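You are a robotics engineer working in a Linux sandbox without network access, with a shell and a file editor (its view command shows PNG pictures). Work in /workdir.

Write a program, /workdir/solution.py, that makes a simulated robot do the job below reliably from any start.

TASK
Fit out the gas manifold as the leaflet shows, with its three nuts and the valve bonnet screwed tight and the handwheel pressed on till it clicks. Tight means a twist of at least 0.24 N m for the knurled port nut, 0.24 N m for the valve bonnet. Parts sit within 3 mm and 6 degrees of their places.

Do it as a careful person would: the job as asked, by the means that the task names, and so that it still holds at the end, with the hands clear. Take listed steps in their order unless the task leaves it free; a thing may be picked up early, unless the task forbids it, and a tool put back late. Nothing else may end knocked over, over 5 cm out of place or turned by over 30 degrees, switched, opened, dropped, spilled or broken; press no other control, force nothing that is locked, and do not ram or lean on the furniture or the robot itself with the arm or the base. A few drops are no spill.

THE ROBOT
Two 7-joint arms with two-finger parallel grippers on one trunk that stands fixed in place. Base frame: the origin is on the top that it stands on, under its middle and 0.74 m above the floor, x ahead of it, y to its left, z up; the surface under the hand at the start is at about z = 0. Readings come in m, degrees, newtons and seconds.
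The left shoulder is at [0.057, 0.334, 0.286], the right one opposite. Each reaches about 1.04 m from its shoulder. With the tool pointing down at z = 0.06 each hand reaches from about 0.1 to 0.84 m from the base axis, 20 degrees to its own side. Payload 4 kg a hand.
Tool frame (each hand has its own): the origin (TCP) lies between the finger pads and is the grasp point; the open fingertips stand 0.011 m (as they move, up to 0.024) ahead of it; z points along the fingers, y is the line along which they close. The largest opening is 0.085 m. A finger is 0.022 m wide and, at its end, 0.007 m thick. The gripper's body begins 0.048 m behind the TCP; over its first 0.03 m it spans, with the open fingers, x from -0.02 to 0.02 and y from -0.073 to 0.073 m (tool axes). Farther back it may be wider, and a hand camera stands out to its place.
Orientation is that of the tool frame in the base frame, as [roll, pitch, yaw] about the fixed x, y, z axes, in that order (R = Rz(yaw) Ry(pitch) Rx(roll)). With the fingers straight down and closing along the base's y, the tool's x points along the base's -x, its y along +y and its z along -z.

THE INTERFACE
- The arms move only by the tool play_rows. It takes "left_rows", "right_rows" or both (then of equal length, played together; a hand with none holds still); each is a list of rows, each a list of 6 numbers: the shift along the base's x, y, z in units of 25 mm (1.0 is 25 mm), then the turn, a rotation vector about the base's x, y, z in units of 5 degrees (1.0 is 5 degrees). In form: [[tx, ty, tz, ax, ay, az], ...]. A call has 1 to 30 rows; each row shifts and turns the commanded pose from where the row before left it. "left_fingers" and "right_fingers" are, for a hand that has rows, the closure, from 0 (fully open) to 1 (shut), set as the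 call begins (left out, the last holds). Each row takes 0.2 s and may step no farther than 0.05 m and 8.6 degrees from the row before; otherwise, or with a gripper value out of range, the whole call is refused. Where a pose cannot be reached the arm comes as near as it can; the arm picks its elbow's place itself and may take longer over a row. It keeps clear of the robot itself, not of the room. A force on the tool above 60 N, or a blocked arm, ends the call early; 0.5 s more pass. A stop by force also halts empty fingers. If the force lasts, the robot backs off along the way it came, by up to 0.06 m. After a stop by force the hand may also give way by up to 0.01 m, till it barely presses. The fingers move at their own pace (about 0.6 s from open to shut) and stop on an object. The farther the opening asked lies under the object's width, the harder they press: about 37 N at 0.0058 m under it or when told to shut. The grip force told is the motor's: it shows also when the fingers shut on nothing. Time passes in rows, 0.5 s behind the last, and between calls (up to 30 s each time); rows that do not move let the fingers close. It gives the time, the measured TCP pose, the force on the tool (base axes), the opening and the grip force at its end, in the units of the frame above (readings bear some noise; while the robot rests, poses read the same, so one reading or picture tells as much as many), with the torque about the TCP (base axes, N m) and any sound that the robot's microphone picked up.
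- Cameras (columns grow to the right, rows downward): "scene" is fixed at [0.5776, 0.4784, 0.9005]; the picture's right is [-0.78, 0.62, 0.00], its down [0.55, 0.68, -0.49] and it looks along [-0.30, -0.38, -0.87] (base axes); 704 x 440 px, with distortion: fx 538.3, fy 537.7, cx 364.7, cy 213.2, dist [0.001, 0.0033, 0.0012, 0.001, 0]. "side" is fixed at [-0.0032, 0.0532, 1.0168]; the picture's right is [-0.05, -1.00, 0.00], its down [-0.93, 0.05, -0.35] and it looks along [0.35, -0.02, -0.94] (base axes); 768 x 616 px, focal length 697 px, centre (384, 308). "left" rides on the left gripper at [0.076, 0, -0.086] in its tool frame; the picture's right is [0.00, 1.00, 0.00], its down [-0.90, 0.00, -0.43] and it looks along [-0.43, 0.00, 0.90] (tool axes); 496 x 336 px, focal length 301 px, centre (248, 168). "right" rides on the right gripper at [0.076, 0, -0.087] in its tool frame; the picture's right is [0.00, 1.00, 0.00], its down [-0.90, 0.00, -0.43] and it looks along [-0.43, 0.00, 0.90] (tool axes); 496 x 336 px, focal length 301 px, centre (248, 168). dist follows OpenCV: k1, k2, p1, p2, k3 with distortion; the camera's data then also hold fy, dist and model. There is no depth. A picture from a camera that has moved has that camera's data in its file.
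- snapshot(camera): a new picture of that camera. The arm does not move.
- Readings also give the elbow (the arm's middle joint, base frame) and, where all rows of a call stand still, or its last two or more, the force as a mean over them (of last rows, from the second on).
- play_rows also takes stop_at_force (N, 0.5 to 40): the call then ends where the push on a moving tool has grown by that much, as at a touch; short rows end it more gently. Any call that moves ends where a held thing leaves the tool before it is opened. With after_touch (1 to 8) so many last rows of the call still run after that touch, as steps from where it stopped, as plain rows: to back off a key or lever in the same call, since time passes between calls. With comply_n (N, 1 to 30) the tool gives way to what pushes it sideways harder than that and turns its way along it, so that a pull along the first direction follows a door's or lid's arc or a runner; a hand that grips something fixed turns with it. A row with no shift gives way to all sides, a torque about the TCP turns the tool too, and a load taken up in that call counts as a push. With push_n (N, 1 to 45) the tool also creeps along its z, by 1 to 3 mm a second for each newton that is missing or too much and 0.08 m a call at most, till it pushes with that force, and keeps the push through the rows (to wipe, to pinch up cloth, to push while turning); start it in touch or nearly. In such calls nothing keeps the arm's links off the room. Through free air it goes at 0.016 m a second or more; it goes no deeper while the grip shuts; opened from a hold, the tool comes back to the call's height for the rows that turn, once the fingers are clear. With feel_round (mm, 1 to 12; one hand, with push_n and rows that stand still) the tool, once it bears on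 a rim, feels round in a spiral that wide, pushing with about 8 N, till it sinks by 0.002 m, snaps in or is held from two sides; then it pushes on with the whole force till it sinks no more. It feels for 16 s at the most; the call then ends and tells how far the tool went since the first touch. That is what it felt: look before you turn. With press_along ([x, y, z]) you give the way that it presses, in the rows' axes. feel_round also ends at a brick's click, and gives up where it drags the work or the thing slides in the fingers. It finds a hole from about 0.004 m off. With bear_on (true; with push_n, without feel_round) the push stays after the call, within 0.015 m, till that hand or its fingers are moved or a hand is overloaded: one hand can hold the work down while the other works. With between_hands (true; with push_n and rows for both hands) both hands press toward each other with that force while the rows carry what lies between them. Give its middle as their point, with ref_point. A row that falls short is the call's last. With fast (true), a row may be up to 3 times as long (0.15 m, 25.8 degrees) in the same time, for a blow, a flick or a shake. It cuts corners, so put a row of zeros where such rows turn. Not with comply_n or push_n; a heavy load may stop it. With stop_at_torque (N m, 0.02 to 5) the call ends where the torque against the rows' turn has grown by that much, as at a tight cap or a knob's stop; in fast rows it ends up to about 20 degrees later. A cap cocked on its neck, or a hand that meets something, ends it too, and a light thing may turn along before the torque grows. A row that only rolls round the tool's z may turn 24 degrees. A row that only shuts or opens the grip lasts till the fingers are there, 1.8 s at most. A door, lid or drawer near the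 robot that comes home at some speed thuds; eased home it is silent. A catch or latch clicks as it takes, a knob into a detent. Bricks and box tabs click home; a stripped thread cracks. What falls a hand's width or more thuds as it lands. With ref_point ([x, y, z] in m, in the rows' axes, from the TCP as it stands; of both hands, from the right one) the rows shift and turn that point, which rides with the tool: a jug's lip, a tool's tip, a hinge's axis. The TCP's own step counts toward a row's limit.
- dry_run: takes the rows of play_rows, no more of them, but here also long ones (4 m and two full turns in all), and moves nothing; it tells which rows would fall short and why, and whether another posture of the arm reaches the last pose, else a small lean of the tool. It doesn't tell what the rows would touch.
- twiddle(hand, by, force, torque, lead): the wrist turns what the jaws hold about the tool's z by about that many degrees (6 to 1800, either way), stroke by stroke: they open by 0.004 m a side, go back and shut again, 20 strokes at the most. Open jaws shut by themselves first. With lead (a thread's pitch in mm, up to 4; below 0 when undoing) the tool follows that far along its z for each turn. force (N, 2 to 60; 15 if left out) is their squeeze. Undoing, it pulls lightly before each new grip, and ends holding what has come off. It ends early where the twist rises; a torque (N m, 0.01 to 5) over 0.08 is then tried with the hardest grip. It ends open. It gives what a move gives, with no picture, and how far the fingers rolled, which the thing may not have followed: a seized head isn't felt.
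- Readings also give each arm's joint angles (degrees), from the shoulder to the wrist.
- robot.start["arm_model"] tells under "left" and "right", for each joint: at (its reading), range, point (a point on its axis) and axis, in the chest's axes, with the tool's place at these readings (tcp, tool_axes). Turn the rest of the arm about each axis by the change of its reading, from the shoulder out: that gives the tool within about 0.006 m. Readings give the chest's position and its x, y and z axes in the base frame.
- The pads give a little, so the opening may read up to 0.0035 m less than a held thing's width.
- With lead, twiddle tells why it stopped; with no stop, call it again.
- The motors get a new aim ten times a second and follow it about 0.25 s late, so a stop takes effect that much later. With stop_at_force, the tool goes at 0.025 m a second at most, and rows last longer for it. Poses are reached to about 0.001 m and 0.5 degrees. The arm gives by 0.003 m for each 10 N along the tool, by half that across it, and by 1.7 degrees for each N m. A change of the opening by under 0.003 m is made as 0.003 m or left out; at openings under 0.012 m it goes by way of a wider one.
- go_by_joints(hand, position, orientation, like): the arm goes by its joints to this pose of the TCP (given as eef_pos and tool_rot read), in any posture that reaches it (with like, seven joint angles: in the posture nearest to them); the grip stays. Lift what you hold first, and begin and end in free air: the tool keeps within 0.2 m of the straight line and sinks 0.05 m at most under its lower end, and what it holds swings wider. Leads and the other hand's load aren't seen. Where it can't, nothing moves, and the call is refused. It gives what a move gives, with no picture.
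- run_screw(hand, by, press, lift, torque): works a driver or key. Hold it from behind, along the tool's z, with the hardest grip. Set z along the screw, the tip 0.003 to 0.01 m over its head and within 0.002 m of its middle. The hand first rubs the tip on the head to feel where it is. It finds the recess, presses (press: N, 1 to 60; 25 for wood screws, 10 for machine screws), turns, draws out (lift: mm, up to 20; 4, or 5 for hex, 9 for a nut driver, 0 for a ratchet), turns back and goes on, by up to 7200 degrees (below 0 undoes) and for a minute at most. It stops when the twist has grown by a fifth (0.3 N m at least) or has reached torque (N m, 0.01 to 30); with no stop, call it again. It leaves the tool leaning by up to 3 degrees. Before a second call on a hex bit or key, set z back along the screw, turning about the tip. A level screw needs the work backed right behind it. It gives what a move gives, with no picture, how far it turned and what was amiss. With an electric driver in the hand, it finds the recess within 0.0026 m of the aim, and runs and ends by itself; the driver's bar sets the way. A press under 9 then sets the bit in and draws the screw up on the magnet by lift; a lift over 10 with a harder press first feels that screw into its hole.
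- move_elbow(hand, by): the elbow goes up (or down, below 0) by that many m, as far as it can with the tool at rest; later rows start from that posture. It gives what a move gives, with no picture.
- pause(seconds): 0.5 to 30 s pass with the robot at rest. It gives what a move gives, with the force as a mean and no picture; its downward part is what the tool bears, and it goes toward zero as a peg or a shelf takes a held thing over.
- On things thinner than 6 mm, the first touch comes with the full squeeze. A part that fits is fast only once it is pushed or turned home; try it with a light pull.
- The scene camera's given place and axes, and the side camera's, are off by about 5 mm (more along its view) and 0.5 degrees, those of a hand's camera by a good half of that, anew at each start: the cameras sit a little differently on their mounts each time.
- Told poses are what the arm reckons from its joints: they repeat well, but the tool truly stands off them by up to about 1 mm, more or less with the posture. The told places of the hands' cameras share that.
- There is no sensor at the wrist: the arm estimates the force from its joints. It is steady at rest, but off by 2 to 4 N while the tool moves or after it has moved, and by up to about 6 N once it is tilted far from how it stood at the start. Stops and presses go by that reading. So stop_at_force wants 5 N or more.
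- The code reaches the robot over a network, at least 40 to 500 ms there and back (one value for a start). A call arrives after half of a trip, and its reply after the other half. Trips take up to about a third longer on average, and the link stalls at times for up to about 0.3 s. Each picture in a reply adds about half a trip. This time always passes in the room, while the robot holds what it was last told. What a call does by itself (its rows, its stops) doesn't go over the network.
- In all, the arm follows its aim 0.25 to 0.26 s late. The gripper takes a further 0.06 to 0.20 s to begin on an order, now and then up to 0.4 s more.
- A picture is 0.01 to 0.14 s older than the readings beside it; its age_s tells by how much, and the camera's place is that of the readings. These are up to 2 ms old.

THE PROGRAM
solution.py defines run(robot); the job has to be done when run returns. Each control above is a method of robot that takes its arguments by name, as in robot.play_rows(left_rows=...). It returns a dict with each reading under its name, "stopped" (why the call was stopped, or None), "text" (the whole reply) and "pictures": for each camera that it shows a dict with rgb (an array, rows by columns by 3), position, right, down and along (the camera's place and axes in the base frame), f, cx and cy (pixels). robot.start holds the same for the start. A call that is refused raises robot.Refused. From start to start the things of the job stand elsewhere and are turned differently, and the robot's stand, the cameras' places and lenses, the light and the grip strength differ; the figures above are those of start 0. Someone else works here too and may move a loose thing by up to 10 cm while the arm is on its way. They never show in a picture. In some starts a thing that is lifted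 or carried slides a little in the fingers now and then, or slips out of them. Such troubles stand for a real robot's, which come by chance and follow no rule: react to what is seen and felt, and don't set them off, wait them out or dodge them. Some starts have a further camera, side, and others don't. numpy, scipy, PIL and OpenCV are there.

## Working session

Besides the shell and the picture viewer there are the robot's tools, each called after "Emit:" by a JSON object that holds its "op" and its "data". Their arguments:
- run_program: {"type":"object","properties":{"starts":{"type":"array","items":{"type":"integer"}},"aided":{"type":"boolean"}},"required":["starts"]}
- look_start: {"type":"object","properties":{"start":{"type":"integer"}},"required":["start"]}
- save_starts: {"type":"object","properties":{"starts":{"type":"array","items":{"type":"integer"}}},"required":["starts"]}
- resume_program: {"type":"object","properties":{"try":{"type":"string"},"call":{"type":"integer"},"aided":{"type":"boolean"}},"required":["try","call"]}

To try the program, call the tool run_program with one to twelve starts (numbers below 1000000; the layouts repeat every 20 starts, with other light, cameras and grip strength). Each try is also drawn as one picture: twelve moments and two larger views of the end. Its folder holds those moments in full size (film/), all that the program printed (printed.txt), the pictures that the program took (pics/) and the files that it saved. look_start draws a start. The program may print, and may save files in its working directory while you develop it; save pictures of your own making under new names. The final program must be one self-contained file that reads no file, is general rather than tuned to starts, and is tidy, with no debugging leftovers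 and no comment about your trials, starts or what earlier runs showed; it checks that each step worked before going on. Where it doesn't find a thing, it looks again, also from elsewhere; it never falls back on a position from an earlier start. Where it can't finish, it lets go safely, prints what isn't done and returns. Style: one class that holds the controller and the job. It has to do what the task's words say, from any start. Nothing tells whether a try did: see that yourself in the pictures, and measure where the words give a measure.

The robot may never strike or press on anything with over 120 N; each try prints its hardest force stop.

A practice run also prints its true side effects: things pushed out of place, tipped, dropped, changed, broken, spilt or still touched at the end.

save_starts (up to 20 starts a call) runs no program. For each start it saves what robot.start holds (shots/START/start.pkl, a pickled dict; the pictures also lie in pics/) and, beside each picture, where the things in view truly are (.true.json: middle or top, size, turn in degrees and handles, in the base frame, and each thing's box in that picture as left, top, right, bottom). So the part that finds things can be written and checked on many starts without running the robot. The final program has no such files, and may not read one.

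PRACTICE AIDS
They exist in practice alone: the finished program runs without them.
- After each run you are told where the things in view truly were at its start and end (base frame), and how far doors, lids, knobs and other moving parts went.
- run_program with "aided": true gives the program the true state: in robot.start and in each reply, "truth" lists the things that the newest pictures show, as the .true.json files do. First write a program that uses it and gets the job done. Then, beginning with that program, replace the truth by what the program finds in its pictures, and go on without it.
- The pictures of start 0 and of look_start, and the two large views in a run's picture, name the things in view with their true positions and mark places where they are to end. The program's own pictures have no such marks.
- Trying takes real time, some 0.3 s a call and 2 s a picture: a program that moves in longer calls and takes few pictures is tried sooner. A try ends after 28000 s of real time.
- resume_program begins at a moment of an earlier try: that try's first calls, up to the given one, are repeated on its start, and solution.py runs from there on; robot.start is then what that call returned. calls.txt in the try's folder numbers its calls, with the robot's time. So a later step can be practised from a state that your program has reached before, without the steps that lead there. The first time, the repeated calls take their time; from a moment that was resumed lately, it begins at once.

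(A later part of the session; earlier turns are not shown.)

```bash
cd /workdir; cat src/15_motion.py src/20_vision.py
```

```text
class ManifoldJob:
    """Moves the two arms, reads their cameras and fits the parts in the leaflet's order."""

    def __init__(self, robot):
        self.robot = robot
        self.reading = robot.start
        self.aim, self.aim_axes = dict(READY), {}
        for hand in SIDE:
            self.take_up_pose(hand)
        self.held = dict.fromkeys(SIDE)  # bodies in the tool frame
        self.mount = {hand: np.zeros(6) for hand in SIDE}  # shift and turn of each camera
        self.white = {hand: np.ones(3, np.float32) for hand in SIDE}
        self.kit_origin, self.kit_yaw = None, 0.0
        self.loose = []
        self.fitted = {port: [] for port in PORTS}
        self.last_seen = {}
        self.searches = 0
        self.in_use = "left"
        self.failures = collections.Counter()

    # ------------------------------------------------------------------ moving

    def command(self, control, **arguments):
        try:
            self.reading = getattr(self.robot, control)(**arguments)
        except self.robot.Refused as refusal:
            raise RuntimeError(f"{control} was refused: {refusal}") from refusal
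        return self.reading

    def opening(self, hand):
        return self.reading[hand + "_opening"]

    def position(self, hand):
        return np.array(self.reading[hand + "_eef_pos"], float)

    def orientation(self, hand):
        return Rotation.from_euler("xyz", self.reading[hand + "_tool_rot"], degrees=True).as_matrix()

    def take_up_pose(self, hand):
        """Count further moves from where the tool is measured to be."""
        axes = self.aim_axes[hand] = self.orientation(hand)
        heading, pitch = np.degrees(np.arctan2((-axes[0, 1], axes[2, 0]), (axes[1, 1], -axes[2, 2])))
        before = self.aim[hand][3]
        self.aim[hand] = np.r_[self.position(hand), before + wrap(heading - before), pitch]

    def play(self, hand, poses, step=0.03, turn=7.0, **options):
        """Move in straight legs through the poses; False if the arm did not get there."""
        start = self.aim[hand]
        points = [start]
        for pose in poses:
            points += [*between(points[-1], pose, step, turn), pose]
        points = np.array(points)
        axes = Rotation.from_matrix(np.concatenate([[self.aim_axes[hand]], tool_axes(points)]))
        rows = np.hstack([np.diff(points[:, :3], axis=0, prepend=[start[:3]]) / 0.025,
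                          (axes[1:] * axes[:-1].inv()).as_rotvec(degrees=True) / 5]).tolist()
        if np.abs(rows[0]).max() < 1e-6:
            del rows[0]
        for first in range(0, len(rows), 30):
            reply = self.command("play_rows", **{hand + "_rows": rows[first:first + 30]}, **options)
            if reply["stopped"]:
                break
        twisted = Rotation.from_matrix(self.orientation(hand)) * axes[-1].inv()
        if (reply["stopped"] or twisted.magnitude() > np.radians(2.0)
                or np.linalg.norm(self.position(hand) - points[-1, :3]) > 0.004):
            self.log("  play short", hand, points[-1], self.position(hand), bool(reply["stopped"]), [t[:150] for t in reply["text"].split("\n") if "reach" in t], reply[hand + "_joint angles"])  # DEV
            self.take_up_pose(hand)
            return False
        self.aim[hand], self.aim_axes[hand] = points[-1], axes[-1].as_matrix()
        return True

    def go(self, hand, *poses, **options):
        there = self.play(hand, poses, **options)
        if not there and not self.reading["stopped"]:
            near = np.linalg.norm(self.position(hand) - poses[-1][:3]) < 0.015
            there = near and self.play(hand, poses[-1:], **options)
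        if not there:
            self.check_hold(hand)
            raise RuntimeError(f"the {hand} arm stopped short: {self.reading['stopped']}")

    def line_up(self, hand, place):
        """Correct the tool's level position till it is measured to be over a place."""
        for _ in range(3):
            miss = (place - self.position(hand)) * (1, 1, 0)
            if np.linalg.norm(miss) < 0.0005:
                return
            self.go(hand, shifted(self.aim[hand], 0.8 * miss))
            self.aim[hand][:2] = self.position(hand)[:2]

    def touch_down(self, hand, depth, force=8.0, step=0.003):
        """Go straight down by depth at the most; True if something stopped the tool."""
        start = self.aim[hand]
        if self.play(hand, [shifted(start, -depth * UP)], step=step, stop_at_force=force):
            return False
        self.aim[hand] = np.r_[start[:2], self.aim[hand][2], start[3:]]
        self.aim_axes[hand] = tool_axes(start)
        return True

    def set_fingers(self, hand, opening):
        closure = float(np.clip(1 - opening / FULL_OPENING, 0, 1))
        self.command("play_rows", **{hand + "_rows": [STILL] * 2, hand + "_fingers": closure})

    def travel(self, hand, goal):
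        """Go to a pose round whatever is in the way; False if there is no way."""
        self.take_up_pose(hand)
        for other_moved in (False, True):
            path = self.route(hand, self.aim[hand], goal, self.opening(hand), self.held[hand])
            if path is not None:
                break
            if other_moved or not self.park(OTHER[hand]):
                return False
        self.follow(hand, path)
        return True

    def follow(self, hand, path):
        """Go along a path in parts, since the elbow sinks sideways while the tool rolls."""
        start = self.aim[hand]
        poses = np.concatenate([between(*leg, 1.0, 60.0) for leg in zip([start, *path], path)])
        rolled = np.abs(np.diff(poses[:, 3], prepend=start[3])).cumsum()
        for part in np.split(poses, np.flatnonzero(np.diff(rolled // 100)) + 1):
            self.go(hand, *part)
            self.raise_elbow(hand)

    def raise_elbow(self, hand):
        elbow = np.array(self.reading[hand + "_elbow"])
        highest = posture(hand, self.aim[hand])[1]
        if np.linalg.norm(elbow - highest) > 0.07:
            self.command("move_elbow", hand=hand, by=float(highest[2] - elbow[2]) + 0.08)
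            self.log("  elbow", hand, elbow, highest, self.reading[hand + "_elbow"], self.position(hand) - self.aim[hand][:3])  # DEV

    def make_ready(self, hand):
        """Bring an arm that is in free air to its ready pose, with every joint unwound."""
        turn = Rotation.from_matrix(tool_axes(READY[hand])).as_euler("xyz", degrees=True)
        self.command("go_by_joints", hand=hand, position=READY[hand][:3].tolist(),
                     orientation=turn.tolist(), like=posture(hand, READY[hand])[0].tolist())
        self.take_up_pose(hand)
        self.log("ready", hand, self.aim[hand], self.reading[hand + "_joint angles"])  # DEV

    def park(self, hand):
        """Take a hand out of the other's way; False if it is there already or cannot go."""
        if np.linalg.norm(self.aim[hand][:3] - READY[hand][:3]) < 0.01:
            return False
        self.take_up_pose(hand)
        path = self.route(hand, self.aim[hand], READY[hand], self.opening(hand), self.held[hand])
        if path is None:
            return False
        self.follow(hand, path)
        wound = self.reading[hand + "_joint angles"] - posture(hand, READY[hand])[0]
        if np.abs(wound).max() > 20:
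            self.log("wound", hand, wound)  # DEV
            self.make_ready(hand)
        return True

    def use(self, hand):
        self.in_use = hand
        self.park(OTHER[hand])

    # ------------------------------------------------------------------ keeping clear

    def kit_point(self, points):
        return self.kit_origin + np.asarray(points) @ about(UP, self.kit_yaw).T

    def kit_coordinates(self, points):
        return (points - self.kit_origin) @ about(UP, self.kit_yaw)

    def port(self, name):
        return body("vent" if name == "VENT" else "port", self.kit_point((0, PORTS[name], PORT_TOP)))

    def stack(self, name):
        """A port and what has been fitted to it."""
        return [self.port(name)] + self.fitted[name]

    def floor_height(self, point):
        local = self.kit_coordinates(point)
        return max([0.0] + [box[1][2] for box in (BOARD, PLATE)
                            if box_distance(local * (1, 1, 0), box) < 0.001])

    def room(self, points, without=()):
        """Distance from each point to the nearest known thing, the moving arms aside."""
        gaps = [points[..., 2]] + [box_distance(points, box) for box in MAST]
        things = [body("arm base", shoulder * (1, 1, 0.6)) for shoulder in SHOULDER.values()]
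        if self.kit_origin is not None:
            local = self.kit_coordinates(points)
            gaps += [box_distance(local, box) for box in (BOARD, PLATE, PIPE, RACK, SHELF, *WALLS)]
            foot, top = np.array(LEAFLET)
            face = unit(np.array([foot[2] - top[2], 0, top[0] - foot[0]]))
            gaps.append(np.maximum(box_distance(local, LEAFLET), (local - foot) @ face))
            things += [body("peg", self.kit_point(peg)) for peg in PEGS]
            things += self.loose + [thing for name in PORTS for thing in self.stack(name)]
        gap = np.min(gaps, axis=0)
        for thing in things:
            if not any(thing is other for other in without):
                near = apart(points, thing.centre) < gap + 0.05
                gap[near] = np.minimum(gap[near], body_distance(points[near], thing))
        return gap

    def clearance(self, hand, poses, opening, held=None, without=(), other_at=None):
        """How far an arm and its load keep from everything at each pose; -1 where out of reach."""
        joints = posture(hand, poses)[0]
        reached = ((joints >= JOINT_LOW) & (joints <= JOINT_HIGH)).all(axis=1)
        gaps = np.full(len(poses), -1.0)
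        if not reached.any():
            return gaps
        poses = poses[reached]
        centres, radii = arm_balls(hand, poses, opening)
        if held is not None:
            load = poses[:, None, :3] + rim_points(held) @ tool_axes(poses).transpose(0, 2, 1)
            centres = np.concatenate([centres, load], axis=1)
            radii = np.r_[radii, np.zeros(load.shape[1])]
        gap = self.room(centres, without)
        other = OTHER[hand]
        other_pose = self.aim[other] if other_at is None else other_at
        other_centres, other_radii = arm_balls(other, other_pose[None], FULL_OPENING)
        upper_arm = np.linspace(SHOULDER[other], posture(other, other_pose)[1], 6)
        for centre, radius in [*zip(other_centres[0], other_radii), *zip(upper_arm, [0.06] * 6)]:
            if radius > 0.015:
                gap = np.minimum(gap, np.linalg.norm(centres - centre, axis=-1) - radius - 0.015)
        gaps[reached] = (gap - radii).min(axis=1)
        return gaps

    def route(self, hand, start, goal, opening, held, without=(), other_at=None):
        """The shortest of some simple paths from start to goal that is clear, or None."""
        def gaps(poses):
            return self.clearance(hand, np.array(poses), opening, held, without, other_at)

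        def raised(pose, height):
            return np.r_[pose[:2], max(pose[2], height), pose[3:]]

        start_gap, goal_gap = gaps([start, goal])
        if goal_gap < 0:
            return None
        paths = []
        for turns, height in itertools.product((0, 360, -360), (0.0, 0.09, 0.13, 0.17, 0.21, 0.25)):
            end = np.r_[goal[:3], start[3] + wrap(goal[3] - start[3]) + turns, goal[4]]
            rise, drop, middle = raised(start, height), raised(end, height), (start + end) / 2
            outward = unit((middle[:3] - SHOULDER[hand]) * (1, 1, 0))
            detour = np.r_[SHOULDER[hand][:2] + 0.36 * outward[:2], max(height, 0.13), middle[3], 0]
            for vias in ([], [detour], [np.r_[drop[:3], rise[3:]]], [np.r_[rise[:3], drop[3:]]]):
                path = [start]
                for pose in (rise, *vias, drop, end):
                    if np.abs(pose - path[-1]).max() > 1e-6:
                        path.append(pose)
                legs = np.diff(path, axis=0) * (1, 1, 1, 0.003, 0.003)
                paths.append((np.linalg.norm(legs, axis=1).sum() + 0.02 * len(path), path))
        narrow = None
        for _, path in sorted(paths, key=lambda entry: entry[0]):
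            poses = np.concatenate([[start]] + [between(*leg, 0.008, 5.0)
                                                for leg in zip(path, path[1:])])
            from_start, from_goal = (np.linalg.norm(poses[:, :3] - end[:3], axis=1)
                                     for end in (start, goal))
            leaving = (from_start < 0.03) & (np.abs(poses[:, 3:] - start[3:]).max(axis=1) < 12)
            found = gaps(poses)

            def clear(margin_at_start, margin_at_goal):
                needed = np.minimum(np.minimum(margin_at_start, margin_at_goal) - 0.001, 0.015)
                return (found >= np.where(leaving, -1 if start_gap < 0 else needed,
                                          np.maximum(needed, 0))).all()

            if clear(start_gap + 0.2 * from_start, goal_gap + 0.2 * from_goal):
                return path[1:] or [start]
            if narrow is None and clear(min(start_gap, 0.004) + 0.2 * apart(poses, start),
                                        min(goal_gap, 0.004) + 0.2 * apart(poses, goal)):
                narrow = path[1:]  # it rises or sinks close beside something
        return narrow

    def effort(self, hand, poses):
        """A measure of how far the poses are from where a hand is."""
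        here = self.aim[hand]
        roll = posture(hand, poses)[0][:, 6] - posture(hand, here)[0][6]
        return (np.linalg.norm(poses[:, :3] - here[:3], axis=1) / 0.1 + np.abs(roll) / 70
                + np.abs(poses[:, 4] - here[4]) / 40)

    @staticmethod
    def hands_for(point):
        """The nearer hand, and then the other unless it would have to reach round the trunk."""
        near, far = sorted(SIDE, key=lambda hand: apart(point, SHOULDER[hand]))
        ahead, across = np.abs(point - SHOULDER[far])[:2]
        return [near, far] if across < 2 * ahead else [near]

    # ------------------------------------------------------------------ pictures

    def snap(self, hand):
        """A hand camera's picture with its place corrected by the calibration."""
        picture = self.robot.snapshot(camera=hand)["pictures"][hand]
        told = np.array([picture[key] for key in ("right", "down", "along")], float)
        view = SimpleNamespace(
            hand=hand, told_place=np.array(picture["position"], float),
            told_axes=Rotation.from_matrix(told).as_matrix(), focal=picture["f"],
            middle=np.array([picture["cx"], picture["cy"]]) - 0.5,
            opening=self.opening(hand), raw=picture["rgb"].astype(np.float32))
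        view.tcp, view.tool = self.position(hand), view.told_axes.T @ CAMERA_AXES
        self.apply_calibration(view)
        self.keep(view, picture)  # DEV
        return view

    def apply_calibration(self, view):
        mount = self.mount[view.hand]
< truncated lines 297-299 >
...rgb = cv2.GaussianBlur(view.raw * self.white[view.hand], (0, 0), 0.6)
        view.tints = {}

    @staticmethod
    def project(view, points):
        local = (points - view.place) @ view.axes.T
        return view.middle + view.focal * local[..., :2] / np.maximum(local[..., 2:], 1e-3)

    @staticmethod
    def rays(view, pixels):
        flat = (np.asarray(pixels, float) - view.middle) / view.focal
        return np.concatenate([flat, np.ones_like(flat[..., :1])], axis=-1) @ view.axes

    def point_at_height(self, view, pixels, height):
        rays = self.rays(view, pixels)
        return view.place + rays * ((height - view.place[2]) / np.minimum(rays[..., 2:], -1e-3))

    def in_sight(self, view, points, margin=4, berth=0.0):
        """Which points lie in the picture and are not hidden by the fingers."""
        pixels = self.project(view, points)
        seen = ((pixels > margin) & (pixels < np.array(view.raw.shape[1::-1]) - margin)).all(-1)
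        eye = (view.place - view.tcp) @ view.tool
        way = (points - view.place) @ view.tool
        for plane in (HALF_PAD + 0.001, 0.0, -HALF_PAD - 0.001):
            share = (plane - eye[0]) / np.minimum(way[..., 0], -1e-9)
            out = np.abs(eye[1] + share * way[..., 1]) - view.opening / 2
            back = tip_reach(view.opening) + 0.001 + berth - (eye[2] + share * way[..., 2])
            seen &= ~((share < 1) & (back > 0) & (out > 0.0008 - berth)
                      & (out < 0.011 + berth + 0.8 * back))
        return seen

    @staticmethod
    def tint(view, colour):
        """How much each pixel looks like a colour, from 0 to 1."""
        if colour not in view.tints:
            red, green, blue = np.moveaxis(np.log(view.rgb + 8), -1, 0)
            grey = (red + green + blue) / 3
            light = grey - np.median(grey)
            plain = 0.25 - np.abs(red - green) - np.abs(blue - green)
            evidence = {
                "brass": lambda: np.minimum(green - blue - 0.3, 2 * (red - green + 0.05)),
                "copper": lambda: np.minimum(red - green - 0.3, green - blue - 0.1),
                "red": lambda: np.minimum(red - green - 0.38, 0.35 - np.abs(green - blue)),
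                "blue": lambda: np.minimum(blue - red - 0.35, 2 * (blue - green - 0.12)),
                "green": lambda: np.minimum(green - red - 0.35, 2 * (green - blue - 0.08)),
                "white": lambda: np.minimum(grey - cv2.medianBlur(
                    (40 * grey).astype(np.uint8), 71) / 40 - 0.1, plain),
                "black": lambda: np.minimum(-light - 0.45, plain + 0.1),
            }[colour]()
            view.tints[colour] = np.clip(0.5 + 3 * evidence, 0, 1).astype(np.float32)
        return view.tints[colour]

    # ------------------------------------------------------------------ fitting models to edges

    @staticmethod
    def contour(thing, eye):
        """Points on the edges of a thing seen from eye: place, tangent, outward, on its outline."""
        form, axis = thing.shape, thing.axis
        first, second = cross_axes(axis)
        toward = unit((eye - thing.centre) - axis * ((eye - thing.centre) @ axis))
        groups = []
        for index, (radius, height) in enumerate(form.section):
            if radius == 0:
                continue
            before, after = form.normals[index - 1], form.normals[index]
            angles = np.linspace(0, 2 * np.pi, int(20 + 2000 * radius), endpoint=False)[:, None]
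            out = np.cos(angles) * first + np.sin(angles) * second
            points = thing.centre + radius * out + height * axis
            facing = [((r * out + z * axis) * (eye - points)).sum(1) > 0 for r, z in (before, after)]
            rim = facing[0] != facing[1]
            keep = rim | (facing[0] & (index in form.creases))
            if before[0] * after[1] > before[1] * after[0] and index not in form.unseen:
                normals = (before[0] + after[0]) * out + (before[1] + after[1]) * axis
                groups.append((points[keep], np.cross(axis, out[keep]), normals[keep], rim[keep]))
            heights = np.arange(height + 0.0015, form.section[(index + 1) % len(form.section), 1]
                                - 0.001, 0.002)[:, None]
            lean = radius / max((eye - thing.centre) @ toward, radius)
            if after[0] > 0.99 and lean < 0.5 and index + 1 not in form.unseen:
                for side in (1, -1):
                    out = lean * toward + side * np.sqrt(1 - lean ** 2) * np.cross(axis, toward)
                    ones = np.ones_like(heights)
                    groups.append((thing.centre + radius * out + heights * axis, ones * axis,
                                   ones * out, ones[:, 0] > 0))
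        points, tangents, normals, rim = (np.concatenate(column) for column in zip(*groups))
        line = unit(eye - points)[:, None] * np.geomspace(0.001, 0.08, 40)[:, None]
        seen = ~inside(thing, points[:, None] + line).any(1)
        rim &= ~inside(thing, points[:, None] - line).any(1)
        return points[seen], tangents[seen], normals[seen], rim[seen]

    def edges(self, view, thing, span, blockers=()):
        """Edge strength across each contour point, and how its pixel moves with the point."""
        points, tangents, normals, outline = self.contour(thing, view.place)
        seen = self.in_sight(view, points)
        for blocker in blockers:
            line = np.linspace(0.01, 0.7, 90)[:, None] * (view.place - points)[:, None]
            seen &= ~inside(blocker, points[:, None] + line).any(1)
        points, tangents, normals, outline = (a[seen] for a in (points, tangents, normals, outline))
        offsets = np.arange(-span, span + 0.01, EDGE_STEP)
        if len(points) == 0:
            return SimpleNamespace(points=points, slope=points, offsets=offsets,
                                   strength=np.zeros((0, len(offsets))))
        pixels = self.project(view, points)
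        along = unit(self.project(view, points + 1e-4 * tangents) - pixels)
        across = along[:, ::-1] * (1, -1)
        outward = self.project(view, points + 1e-4 * normals) - pixels
        across *= np.where((across * outward).sum(1) < 0, -1, 1)[:, None]
        slope = np.stack([((self.project(view, points + 1e-5 * step) - pixels) * across).sum(1)
                          for step in np.eye(3)], axis=1) / 1e-5

        def sample(image, shift, aside=0.0):
            lines = (pixels + aside * along)[:, None] + (offsets + shift)[:, None] * across[:, None]
            return cv2.remap(image, lines.astype(np.float32), None, cv2.INTER_LINEAR,
                             borderMode=cv2.BORDER_REPLICATE)

        step = sum(sample(view.rgb, 0.75, aside) - sample(view.rgb, -0.75, aside)
                   for aside in (-1.0, 0.0, 1.0)) / 3
        contrast = np.linalg.norm(step, axis=2) / (sample(view.rgb, 0).mean(2) + 60)
        strength = contrast ** 2 / (contrast ** 2 + 0.1 ** 2) + 0.1 * np.minimum(contrast, 1)
        if thing.shape.colour not in (None, "white"):  # white in shade is like the board
            tint = self.tint(view, thing.shape.colour)
            inner, outer = sample(tint, -1.75), sample(tint, 1.75)
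            strength *= np.where(outline[:, None], 0.25 + 0.75 * np.clip(inner - outer, 0, 1),
                                 0.4 + 0.4 * np.maximum(inner, outer))
        return SimpleNamespace(points=points, slope=slope, offsets=offsets, strength=strength)

    @staticmethod
    def nearest_edges(edges, reach):
        """For each contour point: the pixels to the likeliest edge, and that edge's strength."""
        strength, offsets = edges.strength, edges.offsets
        left, middle, right = strength[:, :-2], strength[:, 1:-1], strength[:, 2:]
        merit = middle * ((middle >= left) & (middle > right)) \
            * np.exp(-0.5 * (offsets[1:-1] / reach) ** 2)
        best = (np.arange(len(merit)), merit.argmax(1))
        bend = np.minimum(left[best] - 2 * middle[best] + right[best], -1e-9)
        fine = np.clip(0.5 * (left[best] - right[best]) / bend, -0.5, 0.5)
        return offsets[1:-1][best[1]] + EDGE_STEP * fine, merit[best]

    def best_shift(self, views, things, shifts, blockers=()):
        """Of the given shifts of the things, the one that lays them best on the edges."""
        nearest = min(np.linalg.norm(view.place - things[0].centre) for view in views)
        span = np.ceil(1.3 * np.abs(shifts).max() * views[0].focal / nearest) + 2
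        found = [self.edges(view, thing, span, blockers) for view in views for thing in things]
        strength = np.concatenate([edges.strength for edges in found])
        if len(strength) < 12:
            return np.zeros(3), 0.0
        slope = np.concatenate([edges.slope for edges in found])
        columns = np.clip(np.round((slope @ shifts.T + span) / EDGE_STEP), 0, strength.shape[1] - 1)
        scores = np.take_along_axis(strength, columns.astype(int), axis=1).mean(0)
        return shifts[scores.argmax()], scores.max()

    def refine(self, views, thing, spread, tilt_spread, blockers=(), axes=np.eye(3)):
        """Fit a thing to the edges near it.

        The spreads tell how far it may have shifted along each of the axes and turned about them.
        """
        fitted = body(thing.kind, thing.centre, thing.axis, thing.stand)
        prior = np.zeros((5, 5))
        prior[:3, :3] = axes / np.square(spread) @ axes.T
        for reach in (2.5, 2.0, 1.5, 1.5, 1.0, 1.0):
            found = [self.edges(view, fitted, 5, blockers) for view in views]
            points = np.concatenate([edges.points for edges in found])
            if len(points) < 12:
                fitted.score = 0.0
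                return fitted
            slope = np.concatenate([edges.slope for edges in found])
            miss, weight = np.hstack([self.nearest_edges(edges, reach) for edges in found])
            tips = np.array(cross_axes(fitted.axis))
            prior[3:, 3:] = tips @ axes / np.square(np.radians(tilt_spread)) @ (tips @ axes).T
            design = np.hstack([slope, np.cross(points - fitted.centre, slope) @ tips.T])
            gone = np.r_[fitted.centre - thing.centre, tips @ np.cross(thing.axis, fitted.axis)]
            weighted = design.T * weight / EDGE_NOISE ** 2
            step = np.linalg.solve(weighted @ design + prior, weighted @ miss - prior @ gone)
            fitted.centre = fitted.centre + step[:3]
            fitted.axis = unit(fitted.axis + np.cross(step[3:] @ tips, fitted.axis))
            fitted.score = weight.mean()
        return fitted

    def relocate(self, views, thing, reach, blockers=(), tilt_spread=0.01):
        """Fit a thing that may have shifted sideways by up to reach."""
        shift = self.best_shift(views, [thing], grid(reach, 0.0005), blockers)[0]
        moved = body(thing.kind, thing.centre + shift, thing.axis, thing.stand)
        return self.refine(views, moved, (0.002, 0.002, 0.0001), tilt_spread, blockers)

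    def resolve(self, views, kind, rough):
        """The pose of a part that stands, lies or leans near a rough place."""
        form = SHAPES[kind]
        floors = np.unique([self.floor_height(point) for point in rough + grid(0.03, 0.03)])
        shifts = grid(0.006 + 0.6 * form.radius, 0.001, floors - floors[0])
        turn, tilts, places = 18, range(18, 91 if kind in EITHER_WAY_UP else 181, 18), [rough]
        if kind in TUBES.values():
            turn, tilts, places = 6, (78, 90), rough + grid(0.03, 0.015)

        def guess(place, tilt, heading):
            thing = body(kind, np.r_[place[:2], floors[0] + resting_height(form, tilt)],
                         about(UP, heading) @ about((0, 1, 0), tilt) @ UP)
            shift, thing.score = self.best_shift(views, [thing], shifts)
            thing.centre += shift
            return thing

        upright = [guess(place, 0, 0) for place in places]
        tilted = [guess(rough, tilt, heading) for tilt in tilts for heading in np.linspace(
            0, 360, max(round(360 / turn * np.sin(np.radians(tilt))), 1), endpoint=False)]
        fits = [self.refine(views, self.refine(views, thing, 0.003, 15), 0.002, 6)
                for things, count in ((upright, 2), (tilted, 6))
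                for thing in sorted(things, key=lambda thing: -thing.score)[:count]]
        for fit in fits:
            fit.score *= self.room(rim_points(fit), self.loose).min() > -0.004
        self.log("  resolve", kind, [(round(float(tilt_of(f.axis))), round(float(f.score), 2)) for f in fits])  # DEV
        best = max(fits, key=lambda fit: fit.score + 0.03 * (tilt_of(fit.axis) < 8))
        if kind in EITHER_WAY_UP and best.axis[2] < 0:
            best.axis = -best.axis
        standing = floors + resting_height(form, 0)
        height = standing[np.abs(standing - best.centre[2]).argmin()]
        if best.score and tilt_of(best.axis) < 8 and abs(height - best.centre[2]) < 0.003:
            return self.relocate(views, body(kind, np.r_[best.centre[:2], height]), 0.002)
        return best

    def adjust(self, views):
        """Fit the manifold's place and the camera's mounting to views of the four ports."""
        hand = views[0].hand
        prior = np.diag(1 / np.array([0.004] * 3 + [0.006] * 3 + [0.05, 0.05, 0.00005, 0.1]) ** 2)
        far, near = grid(0.021, 0.0007, np.arange(-5, 6) * 0.003), grid(0.005, 0.0005, (-0.002, 0, 0.002))
        for shifts, reach in ((far, 1), (far, 1), (near, 1), *[(None, r) for r in (2, 1.5, 1, 1, 1)]):
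            ports = [self.port(name) for name in PORTS]
            designs, misses, weights = [], [], []
            for view in views:
                if shifts is not None:
                    shift = self.best_shift([view], ports, shifts @ view.axes)[0]
                for port in ports:
                    edges = self.edges(view, port, 4)
                    miss, weight = self.nearest_edges(edges, reach)
                    if shifts is not None:
                        miss, weight = edges.slope @ shift, np.full(len(miss), 0.05)
                    designs.append(np.hstack([
                        -edges.slope @ view.tool,
                        -np.cross(edges.points - view.place, edges.slope) @ view.tool, edges.slope,
                        np.cross(edges.points - self.kit_origin, edges.slope)[:, 2:]]))
                    misses.append(miss)
                    weights.append(weight)
            design, miss, weight = (np.concatenate(a) for a in (designs, misses, weights))
            gone = np.r_[self.mount[hand], 0, 0, self.kit_origin[2], 0]
            weighted = design.T * weight / EDGE_NOISE ** 2
            step = np.linalg.solve(weighted @ design + prior, weighted @ miss - prior @ gone)
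            self.mount[hand] = self.mount[hand] + step[:6]
            self.kit_origin = self.kit_origin + step[6:9]
            self.kit_yaw += np.degrees(step[9])
            for view in views:
                self.apply_calibration(view)
        return weight.mean()
```

```bash
cd /workdir; cat src/30_find.py
```

```text
    # ------------------------------------------------------------------ finding the manifold

    def look(self, hand, target, distance, slant=0.0, earlier=(), angles=None):
        """A picture of target from about slant off the vertical and unlike the earlier ones."""
        if angles is None:
            angles = combinations(range(0, 360, 15), (-15, 0, 15, 30, 45))
        choices = np.array([(*angle, *place) for angle in angles for place in PICTURE_PLACES])
        rays = unit(np.c_[choices[:, 2:], np.ones(len(choices))] @ CAMERA_AXES)
        poses = poses_placing(CAMERA_PLACE + distance * rays, target, choices[:, :2])
        ways = -dot(tool_axes(poses), rays[:, None])
        cost = self.effort(hand, poses) + np.abs(tilt_of(ways) - slant) / 8 + np.abs(choices[:, 2])
        for view in earlier:
            alike = np.degrees(np.arccos(np.clip(ways @ unit(view.place - target), -1, 1)))
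            cost += np.maximum(32 - alike, 0) / 5
        lines = target + ways[:, None] * np.linspace(0.04, distance, 16)[:, None]
        there = [thing for name in PORTS for thing in self.stack(name)] + self.loose
        there = [thing for thing in there if apart(thing.centre, target) < 0.03]
        cost += 4 * (self.room(lines, there).min(axis=1) < 0.008)
        order = [index for index in cost.argsort() if tilt_of(ways[index]) < 55]
        for batch in np.array_split(order, max(len(order) // 100, 1)):
            gaps = self.clearance(hand, poses[batch], self.opening(hand), other_at=READY[OTHER[hand]])
            for index in batch[gaps > 0.015][:4]:
                if self.travel(hand, poses[index]):
                    return self.snap(hand)
        raise RuntimeError(f"the {hand} camera cannot get a view of {target.round(3)}")

    @staticmethod
    def patches(mask):
        """The smallest rectangles round the patches of a mask: (middle, longer side) in pixels."""
        closed = cv2.morphologyEx(mask.astype(np.uint8), cv2.MORPH_CLOSE, np.ones((3, 3)))
        outlines = cv2.findContours(closed, cv2.RETR_EXTERNAL, cv2.CHAIN_APPROX_SIMPLE)[0]
        boxes = [cv2.minAreaRect(outline) for outline in outlines if cv2.contourArea(outline) > 25]
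        return [(np.array(middle), max(sides) + 1) for middle, sides, _ in boxes]

    def colours_at(self, view, image, points):
        pixels = self.project(view, points).astype(np.float32)
        return cv2.remap(image, pixels[None], None, cv2.INTER_LINEAR)[0]

    def spot_manifold(self, view):
        """Place the kit's frame by the brass vent, the blue plate and the row of ports."""
        def set_frame(vent, yaw):
            self.kit_origin = vent * (1, 1, 0) - about(UP, yaw) @ (0, PORTS["VENT"], 0)
            self.kit_yaw = yaw

        plate = combinations((-0.055, -0.035, 0.03, 0.04), np.linspace(-0.155, 0.155, 32), (0.02,))
        guesses = []
        for pixel, _ in self.patches(self.tint(view, "brass") > 0.6):
            vent = self.point_at_height(view, pixel, PORT_TOP - 0.008)
            blue = []
            for yaw in range(-180, 180):
                set_frame(vent, yaw)
                blue.append(self.colours_at(view, self.tint(view, "blue"),
                                            self.kit_point(plate)).mean())
            guesses.append((max(blue), vent, np.argmax(blue) - 180))
        best = (GOOD_SCORE, None, 0.0)
        for _, vent, yaw in sorted(guesses, key=lambda guess: -guess[0])[:3]:
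            for turn in np.arange(-7, 7.1, 0.7):
                set_frame(vent, yaw + turn)
                ports = [self.port(name) for name in PORTS]
                shift, score = self.best_shift([view], ports, grid(0.016, 0.0008))
                if score > best[0]:
                    best = (score, self.kit_origin + shift, self.kit_yaw)
        self.log("manifold", best, [(g[0].round(2), g[2]) for g in guesses])  # DEV
        _, self.kit_origin, self.kit_yaw = best
        return self.kit_origin is not None

    def find_manifold(self):
        for x, y in itertools.product((0.36, 0.30, 0.42), (-0.03, 0.15, -0.2)):
            hand = "left" if y > -0.1 else "right"
            self.use(hand)
            if (self.travel(hand, np.array([x, y, 0.25, 0.0, 0.0]))
                    and self.spot_manifold(self.snap(hand))):
                return
        raise RuntimeError("the manifold was not found")

    def calibrate(self, hand):
        """Learn how a camera sits on its mount and what colour it gives the grey board."""
        self.use(hand)
        views = []
        for heading, pitch, slant, along in CALIBRATION_VIEWS:
            target = self.kit_point((0, SIDE[hand] * along, PORT_TOP))
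            angles = combinations(self.kit_yaw + SIDE[hand] * heading + np.array((0, -15, 15)),
                                  (pitch,))
            try:
                views.append(self.look(hand, target, 0.2, slant, (), angles))
            except RuntimeError:
                self.log("calibration view skipped", hand, heading, pitch)  # DEV
                continue
        board = self.kit_point(combinations((-0.1, -0.08, 0.08), np.linspace(-0.2, 0.2, 21), (0.01,)))
        greys = [self.colours_at(view, view.raw, board)[self.in_sight(view, board)] for view in views]
        if len(views) < 3:
            raise RuntimeError(f"the {hand} camera could not be calibrated")
        grey = np.median(np.concatenate(greys), axis=0)
        self.white[hand] = grey.mean() / grey
        for view in views:
            self.apply_calibration(view)
        score = self.adjust(views)
        self.log("calibrated", hand, self.mount[hand][:3] * 1000, np.degrees(self.mount[hand][3:]), self.kit_origin, self.kit_yaw, score, grey)  # DEV
        if score < GOOD_SCORE:
            raise RuntimeError(f"the {hand} camera does not show the ports clearly")
        return self.kit_origin, self.kit_yaw

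    # ------------------------------------------------------------------ finding the parts

    def open_floor(self, view):
        """Masks of where a picture shows the work area: all of it, less the plate, less the label."""
        rows, columns = view.raw.shape[:2]
        pixels = np.stack(np.meshgrid(np.arange(1.5, columns, 4), np.arange(1.5, rows, 4)), axis=-1)
        ends = self.point_at_height(view, pixels, 0.029)
        lines = ends[:, :, None] + np.linspace(0, 0.55, 20)[:, None] * (view.place - ends)[:, :, None]
        lying = [thing for thing in self.loose if thing.stand is None]
        shown = ((self.room(lines, lying).min(axis=-1) > 0.005) & self.in_sight(view, ends, 0, 0.006)
                 & (box_distance(self.kit_coordinates(ends), WORK_AREA) < 0)
                 & (apart(ends, view.place) < 1.3 * view.place[2]))
        on_plate, on_board = (self.kit_coordinates(self.point_at_height(view, pixels, height))
                              for height in (0.02, 0.01))
        plain = shown & (np.min([box_distance(on_plate, PLATE), box_distance(on_board, PLATE),
                                 box_distance(on_board, LEAFLET)], axis=0) > 0.003)
        return [cv2.resize(mask.astype(np.uint8), (columns, rows), interpolation=cv2.INTER_NEAREST) > 0
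                for mask in (shown, plain, plain & (box_distance(on_board, LABEL) > 0.004))]

    def steel_spots(self, view, plain):
        """Pixels round which sharp colourless edges run in all directions, with their strength."""
        light = np.log(view.rgb.mean(axis=2) + 40)
        slope = (cv2.Sobel(light, -1, 1, 0) + 1j * cv2.Sobel(light, -1, 0, 1)) / 4
        pixel_size = (view.place[2] - 0.02) / view.focal
        coloured = np.max([self.tint(view, colour) for colour in ("brass", "red", "blue", "green")],
                          axis=0) > 0.6
        masked = cv2.dilate((coloured | ~plain).astype(np.uint8),
                            np.ones((2 * int(0.005 / pixel_size) + 1,) * 2))
        sharp, turn = np.where(masked, 0, np.maximum(np.abs(slope) - 0.07, 0)), 2 * np.angle(slope)
        sigma = 0.011 / pixel_size
        total, *straight = (sigma * cv2.GaussianBlur(sharp * share, (0, 0), sigma)
                            for share in (1, np.cos(turn), np.sin(turn)))
        density = total - np.hypot(*straight)
        peaks = (density == cv2.dilate(density, np.ones((int(4 * sigma),) * 2))) & (density > 0.35)
        spots = np.argwhere(peaks)
        self.log("  steel", [(self.point_at_height(view, s[::-1], 0.03)[:2].round(3).tolist(), round(float(density[tuple(s)]), 2)) for s in spots])  # DEV
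        return [(spot[::-1], density[tuple(spot)]) for spot in spots]

    def sightings(self, view, kinds):
        """Rough bodies for what in a picture might be loose parts of these kinds."""
        shown, plain, not_blue = self.open_floor(view)
        found = []
        for kind in kinds:
            form = SHAPES[kind]
            length = form.top - form.foot
            if form.colour is None:
                spots = [(pixel, None, strength) for pixel, strength in self.steel_spots(view, plain)]
            else:
                ground = {"blue": not_blue, "white": not_blue}.get(form.colour, shown)
                mask = ((self.tint(view, form.colour) > 0.6) & ground).astype(np.uint8)
                if form.colour in ("black", "white"):  # thin strips are edges in light or shade
                    thin = round(1.3 * form.radius * view.focal / view.place[2])
                    mask = cv2.morphologyEx(mask, cv2.MORPH_OPEN, cv2.getStructuringElement(
                        cv2.MORPH_ELLIPSE, (thin, thin)))
                spots = [(pixel, size, 1.0) for pixel, size in self.patches(mask)]
            for pixel, size, strength in spots:
                place = self.point_at_height(view, pixel, 0.01 + min(length / 2, 0.02))
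                if size is not None:
                    size *= (place - view.place) @ view.axes[2] / view.focal
                    if not 1.7 * form.radius < size < 1.2 * np.hypot(2 * form.radius, length) + 0.003:
                        continue
                found.append(body(kind, place))
                found[-1].score = strength
        return found, shown

    def take_stock(self, view, kinds):
        """Bring the list of loose parts up to date with a picture.

        Gives what was sighted in it and the mask of what it shows.
        """
        sighted, shown = self.sightings(view, kinds)
        core = cv2.erode(shown.astype(np.float32), np.ones((25, 25)), borderValue=0)
        fresh = sighted
        for thing in self.loose:
            again = [new for new in sighted
                     if new.kind == thing.kind and apart(new.centre, thing.centre) < 0.025]
            fresh = [new for new in fresh if not any(new is old for old in again)]
            if again:
                thing.score, thing.missed = max(thing.score, again[0].score), 0
            elif thing.kind in kinds and thing.stand is None:
                thing.missed += self.colours_at(view, core, thing.centre[None])[0] > 0.5
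        self.loose = [thing for thing in self.loose if thing.missed < 2] + fresh
        nuts = sorted(self.known("nut"), key=lambda nut: -nut.score)
        spare_nuts = nuts[sum(kind == "nut" for kind, _ in self.to_do()):]
        for thing in spare_nuts + self.known("ferrule"):
            glints = [bonnet for bonnet in self.known("bonnet") if apart(bonnet.centre, thing.centre) < 0.023]
            if glints or thing.score < 0.8 and thing.kind == "nut":
                self.forget(thing)
        return sighted, shown

    def known(self, kind):
        return [thing for thing in self.loose if thing.kind == kind]

    def forget(self, *things):
        self.loose = [other for other in self.loose if not any(other is thing for thing in things)]

    def survey(self, kinds, start, until=None):
        """Look over the work area, outward from start, till all is seen or until() holds."""
        low, high = WORK_AREA
        cells = self.kit_point(combinations(np.arange(low[0] + 0.02, high[0], 0.025),
                                            np.arange(low[1] + 0.02, high[1], 0.025), (0.03,)))
        cells = cells[self.room(cells, self.loose) > 0.0075]
        while len(cells):
            first = cells[apart(cells, start).argmin()]
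            target = cells[apart(cells, first) < 0.16].mean(axis=0)
            hand = self.hands_for(target)[0]
            self.use(hand)
            seen = apart(cells, first) < 0.03
            try:
                view = self.look(hand, target, *SURVEY_VIEWS[self.searches % len(SURVEY_VIEWS)])
            except RuntimeError:
                self.log("survey view skipped", target)  # DEV
                cells = cells[~seen]
                continue
            shown = self.take_stock(view, kinds)[1].astype(np.float32)
            shown[:20], shown[-20:], shown[:, :20], shown[:, -20:] = 0, 0, 0, 0
            cells = cells[~seen & (self.colours_at(view, shown, cells) < 0.5)]
            self.log("survey", hand, target, len(cells), [(t.kind, t.centre[:2].round(3).tolist()) for t in self.loose if t.stand is None])  # DEV
            if until is not None and until():
                return

    def read_stores(self):
        """See which pegs carry a ring and which tube stands in which hole of the rack."""
        places = self.kit_point(PEGS + RACK_HOLES)
        hand = self.hands_for(places.mean(axis=0))[0]
        self.use(hand)
        self.loose = [thing for thing in self.loose if thing.stand is None]
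        stored = [body("ring", place, stand=body("peg", place)) for place in places[:3]]
        stored += [body("blanking rod", place, stand=body("rack hole", place)) for place in places[3:]]
        self.loose += stored
        views = []
        for target in (places[1], places[4]):
            views.append(self.look(hand, target, 0.22, 20, views))
        for thing in stored:
            if thing.kind == "ring":
                kinds, points = ["ring"], thing.centre + 0.8 * (rim_points(thing)[:8] - thing.centre)
            else:
                kinds, points = TUBES.values(), thing.centre + np.linspace(-0.01, 0.03, 9)[:, None] * UP
            likeness = {kind: np.concatenate([
                self.colours_at(view, self.tint(view, SHAPES[kind].colour), points)[
                    self.in_sight(view, points)] for view in views] + [[0.0]]).mean() for kind in kinds}
            self.log("stored", thing.centre, likeness)  # DEV
            self.forget(thing)
            kind = max(likeness, key=likeness.get)
            if likeness[kind] > 0.3:
                self.loose.append(body(kind, thing.centre, stand=thing.stand))

    def inspect(self, thing):
        """Measure a loose part from close by; None if it is not there."""
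        hand = self.hands_for(thing.centre)[0]
        self.use(hand)
        self.set_fingers(hand, FULL_OPENING)
        if thing.stand is not None:
            views = [self.look(hand, thing.centre + thing.shape.top * UP / 2, 0.19, 15)]
            found = self.relocate(views, thing, 0.003, [thing.stand])
        else:
            views, places = [], []
            for slant in (0, 28, 28):
                views.append(self.look(hand, thing.centre, 0.19, slant, views))
                sighted = self.take_stock(views[-1], {thing.kind, *SCATTERED})[0]
                places += [new.centre for new in sighted
                           if new.kind == thing.kind and apart(new.centre, thing.centre) < 0.025]
                if places:
                    thing.centre = np.median(places, axis=0)
                elif slant:
                    self.log("inspect: nothing at", thing.kind, thing.centre)  # DEV
                    self.forget(thing)
                    return None
            found = self.resolve(views, thing.kind, thing.centre)
            if found.kind in EITHER_WAY_UP and tilt_of(found.axis) > 75:
                local = self.kit_coordinates(found.centre)
                off_board = about(UP, self.kit_yaw) @ (local - np.clip(local, *BOARD)) * (1, 1, 0)
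                found.axis *= np.copysign(1, found.axis @ (thing.axis + 100 * off_board))
        self.log("inspected", found.kind, found.centre, tilt_of(found.axis), found.axis, found.score, self.check(found))  # DEV
        self.forget(thing)
        needed = GOOD_SCORE if thing.stand is None else FAIR_SCORE
        if found.score < needed + 0.15 * (found.shape.colour == "white"):  # white takes any edge
            return None
        self.forget(*(other for other in self.loose  # other sightings of the same thing
                      if body_distance(other.centre, found) < 0.7 * other.shape.radius
                      or other.kind == found.kind in TUBES.values()))
        self.loose.append(found)
        return found

    def locate(self, kind, near):
        """Find and measure a loose part of a kind, the nearest to a point first."""
        def inspect_known():
            for _ in range(4):
                if self.known(kind) and not found:
                    nearest = min(self.known(kind), key=lambda thing: apart(thing.centre, near))
                    self.last_seen[kind] = nearest.centre
                    try:
                        found.extend(filter(None, [self.inspect(nearest)]))
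                    finally:
                        self.forget(nearest)
            return bool(found)

        found = []
        if not inspect_known() and kind not in SCATTERED:
            self.read_stores()
        if not inspect_known():
            self.searches += 1
            self.survey([kind], self.last_seen.get(kind, near), inspect_known)
        if not found:
            raise RuntimeError(f"no loose {kind} was found")
        return found[0]
```

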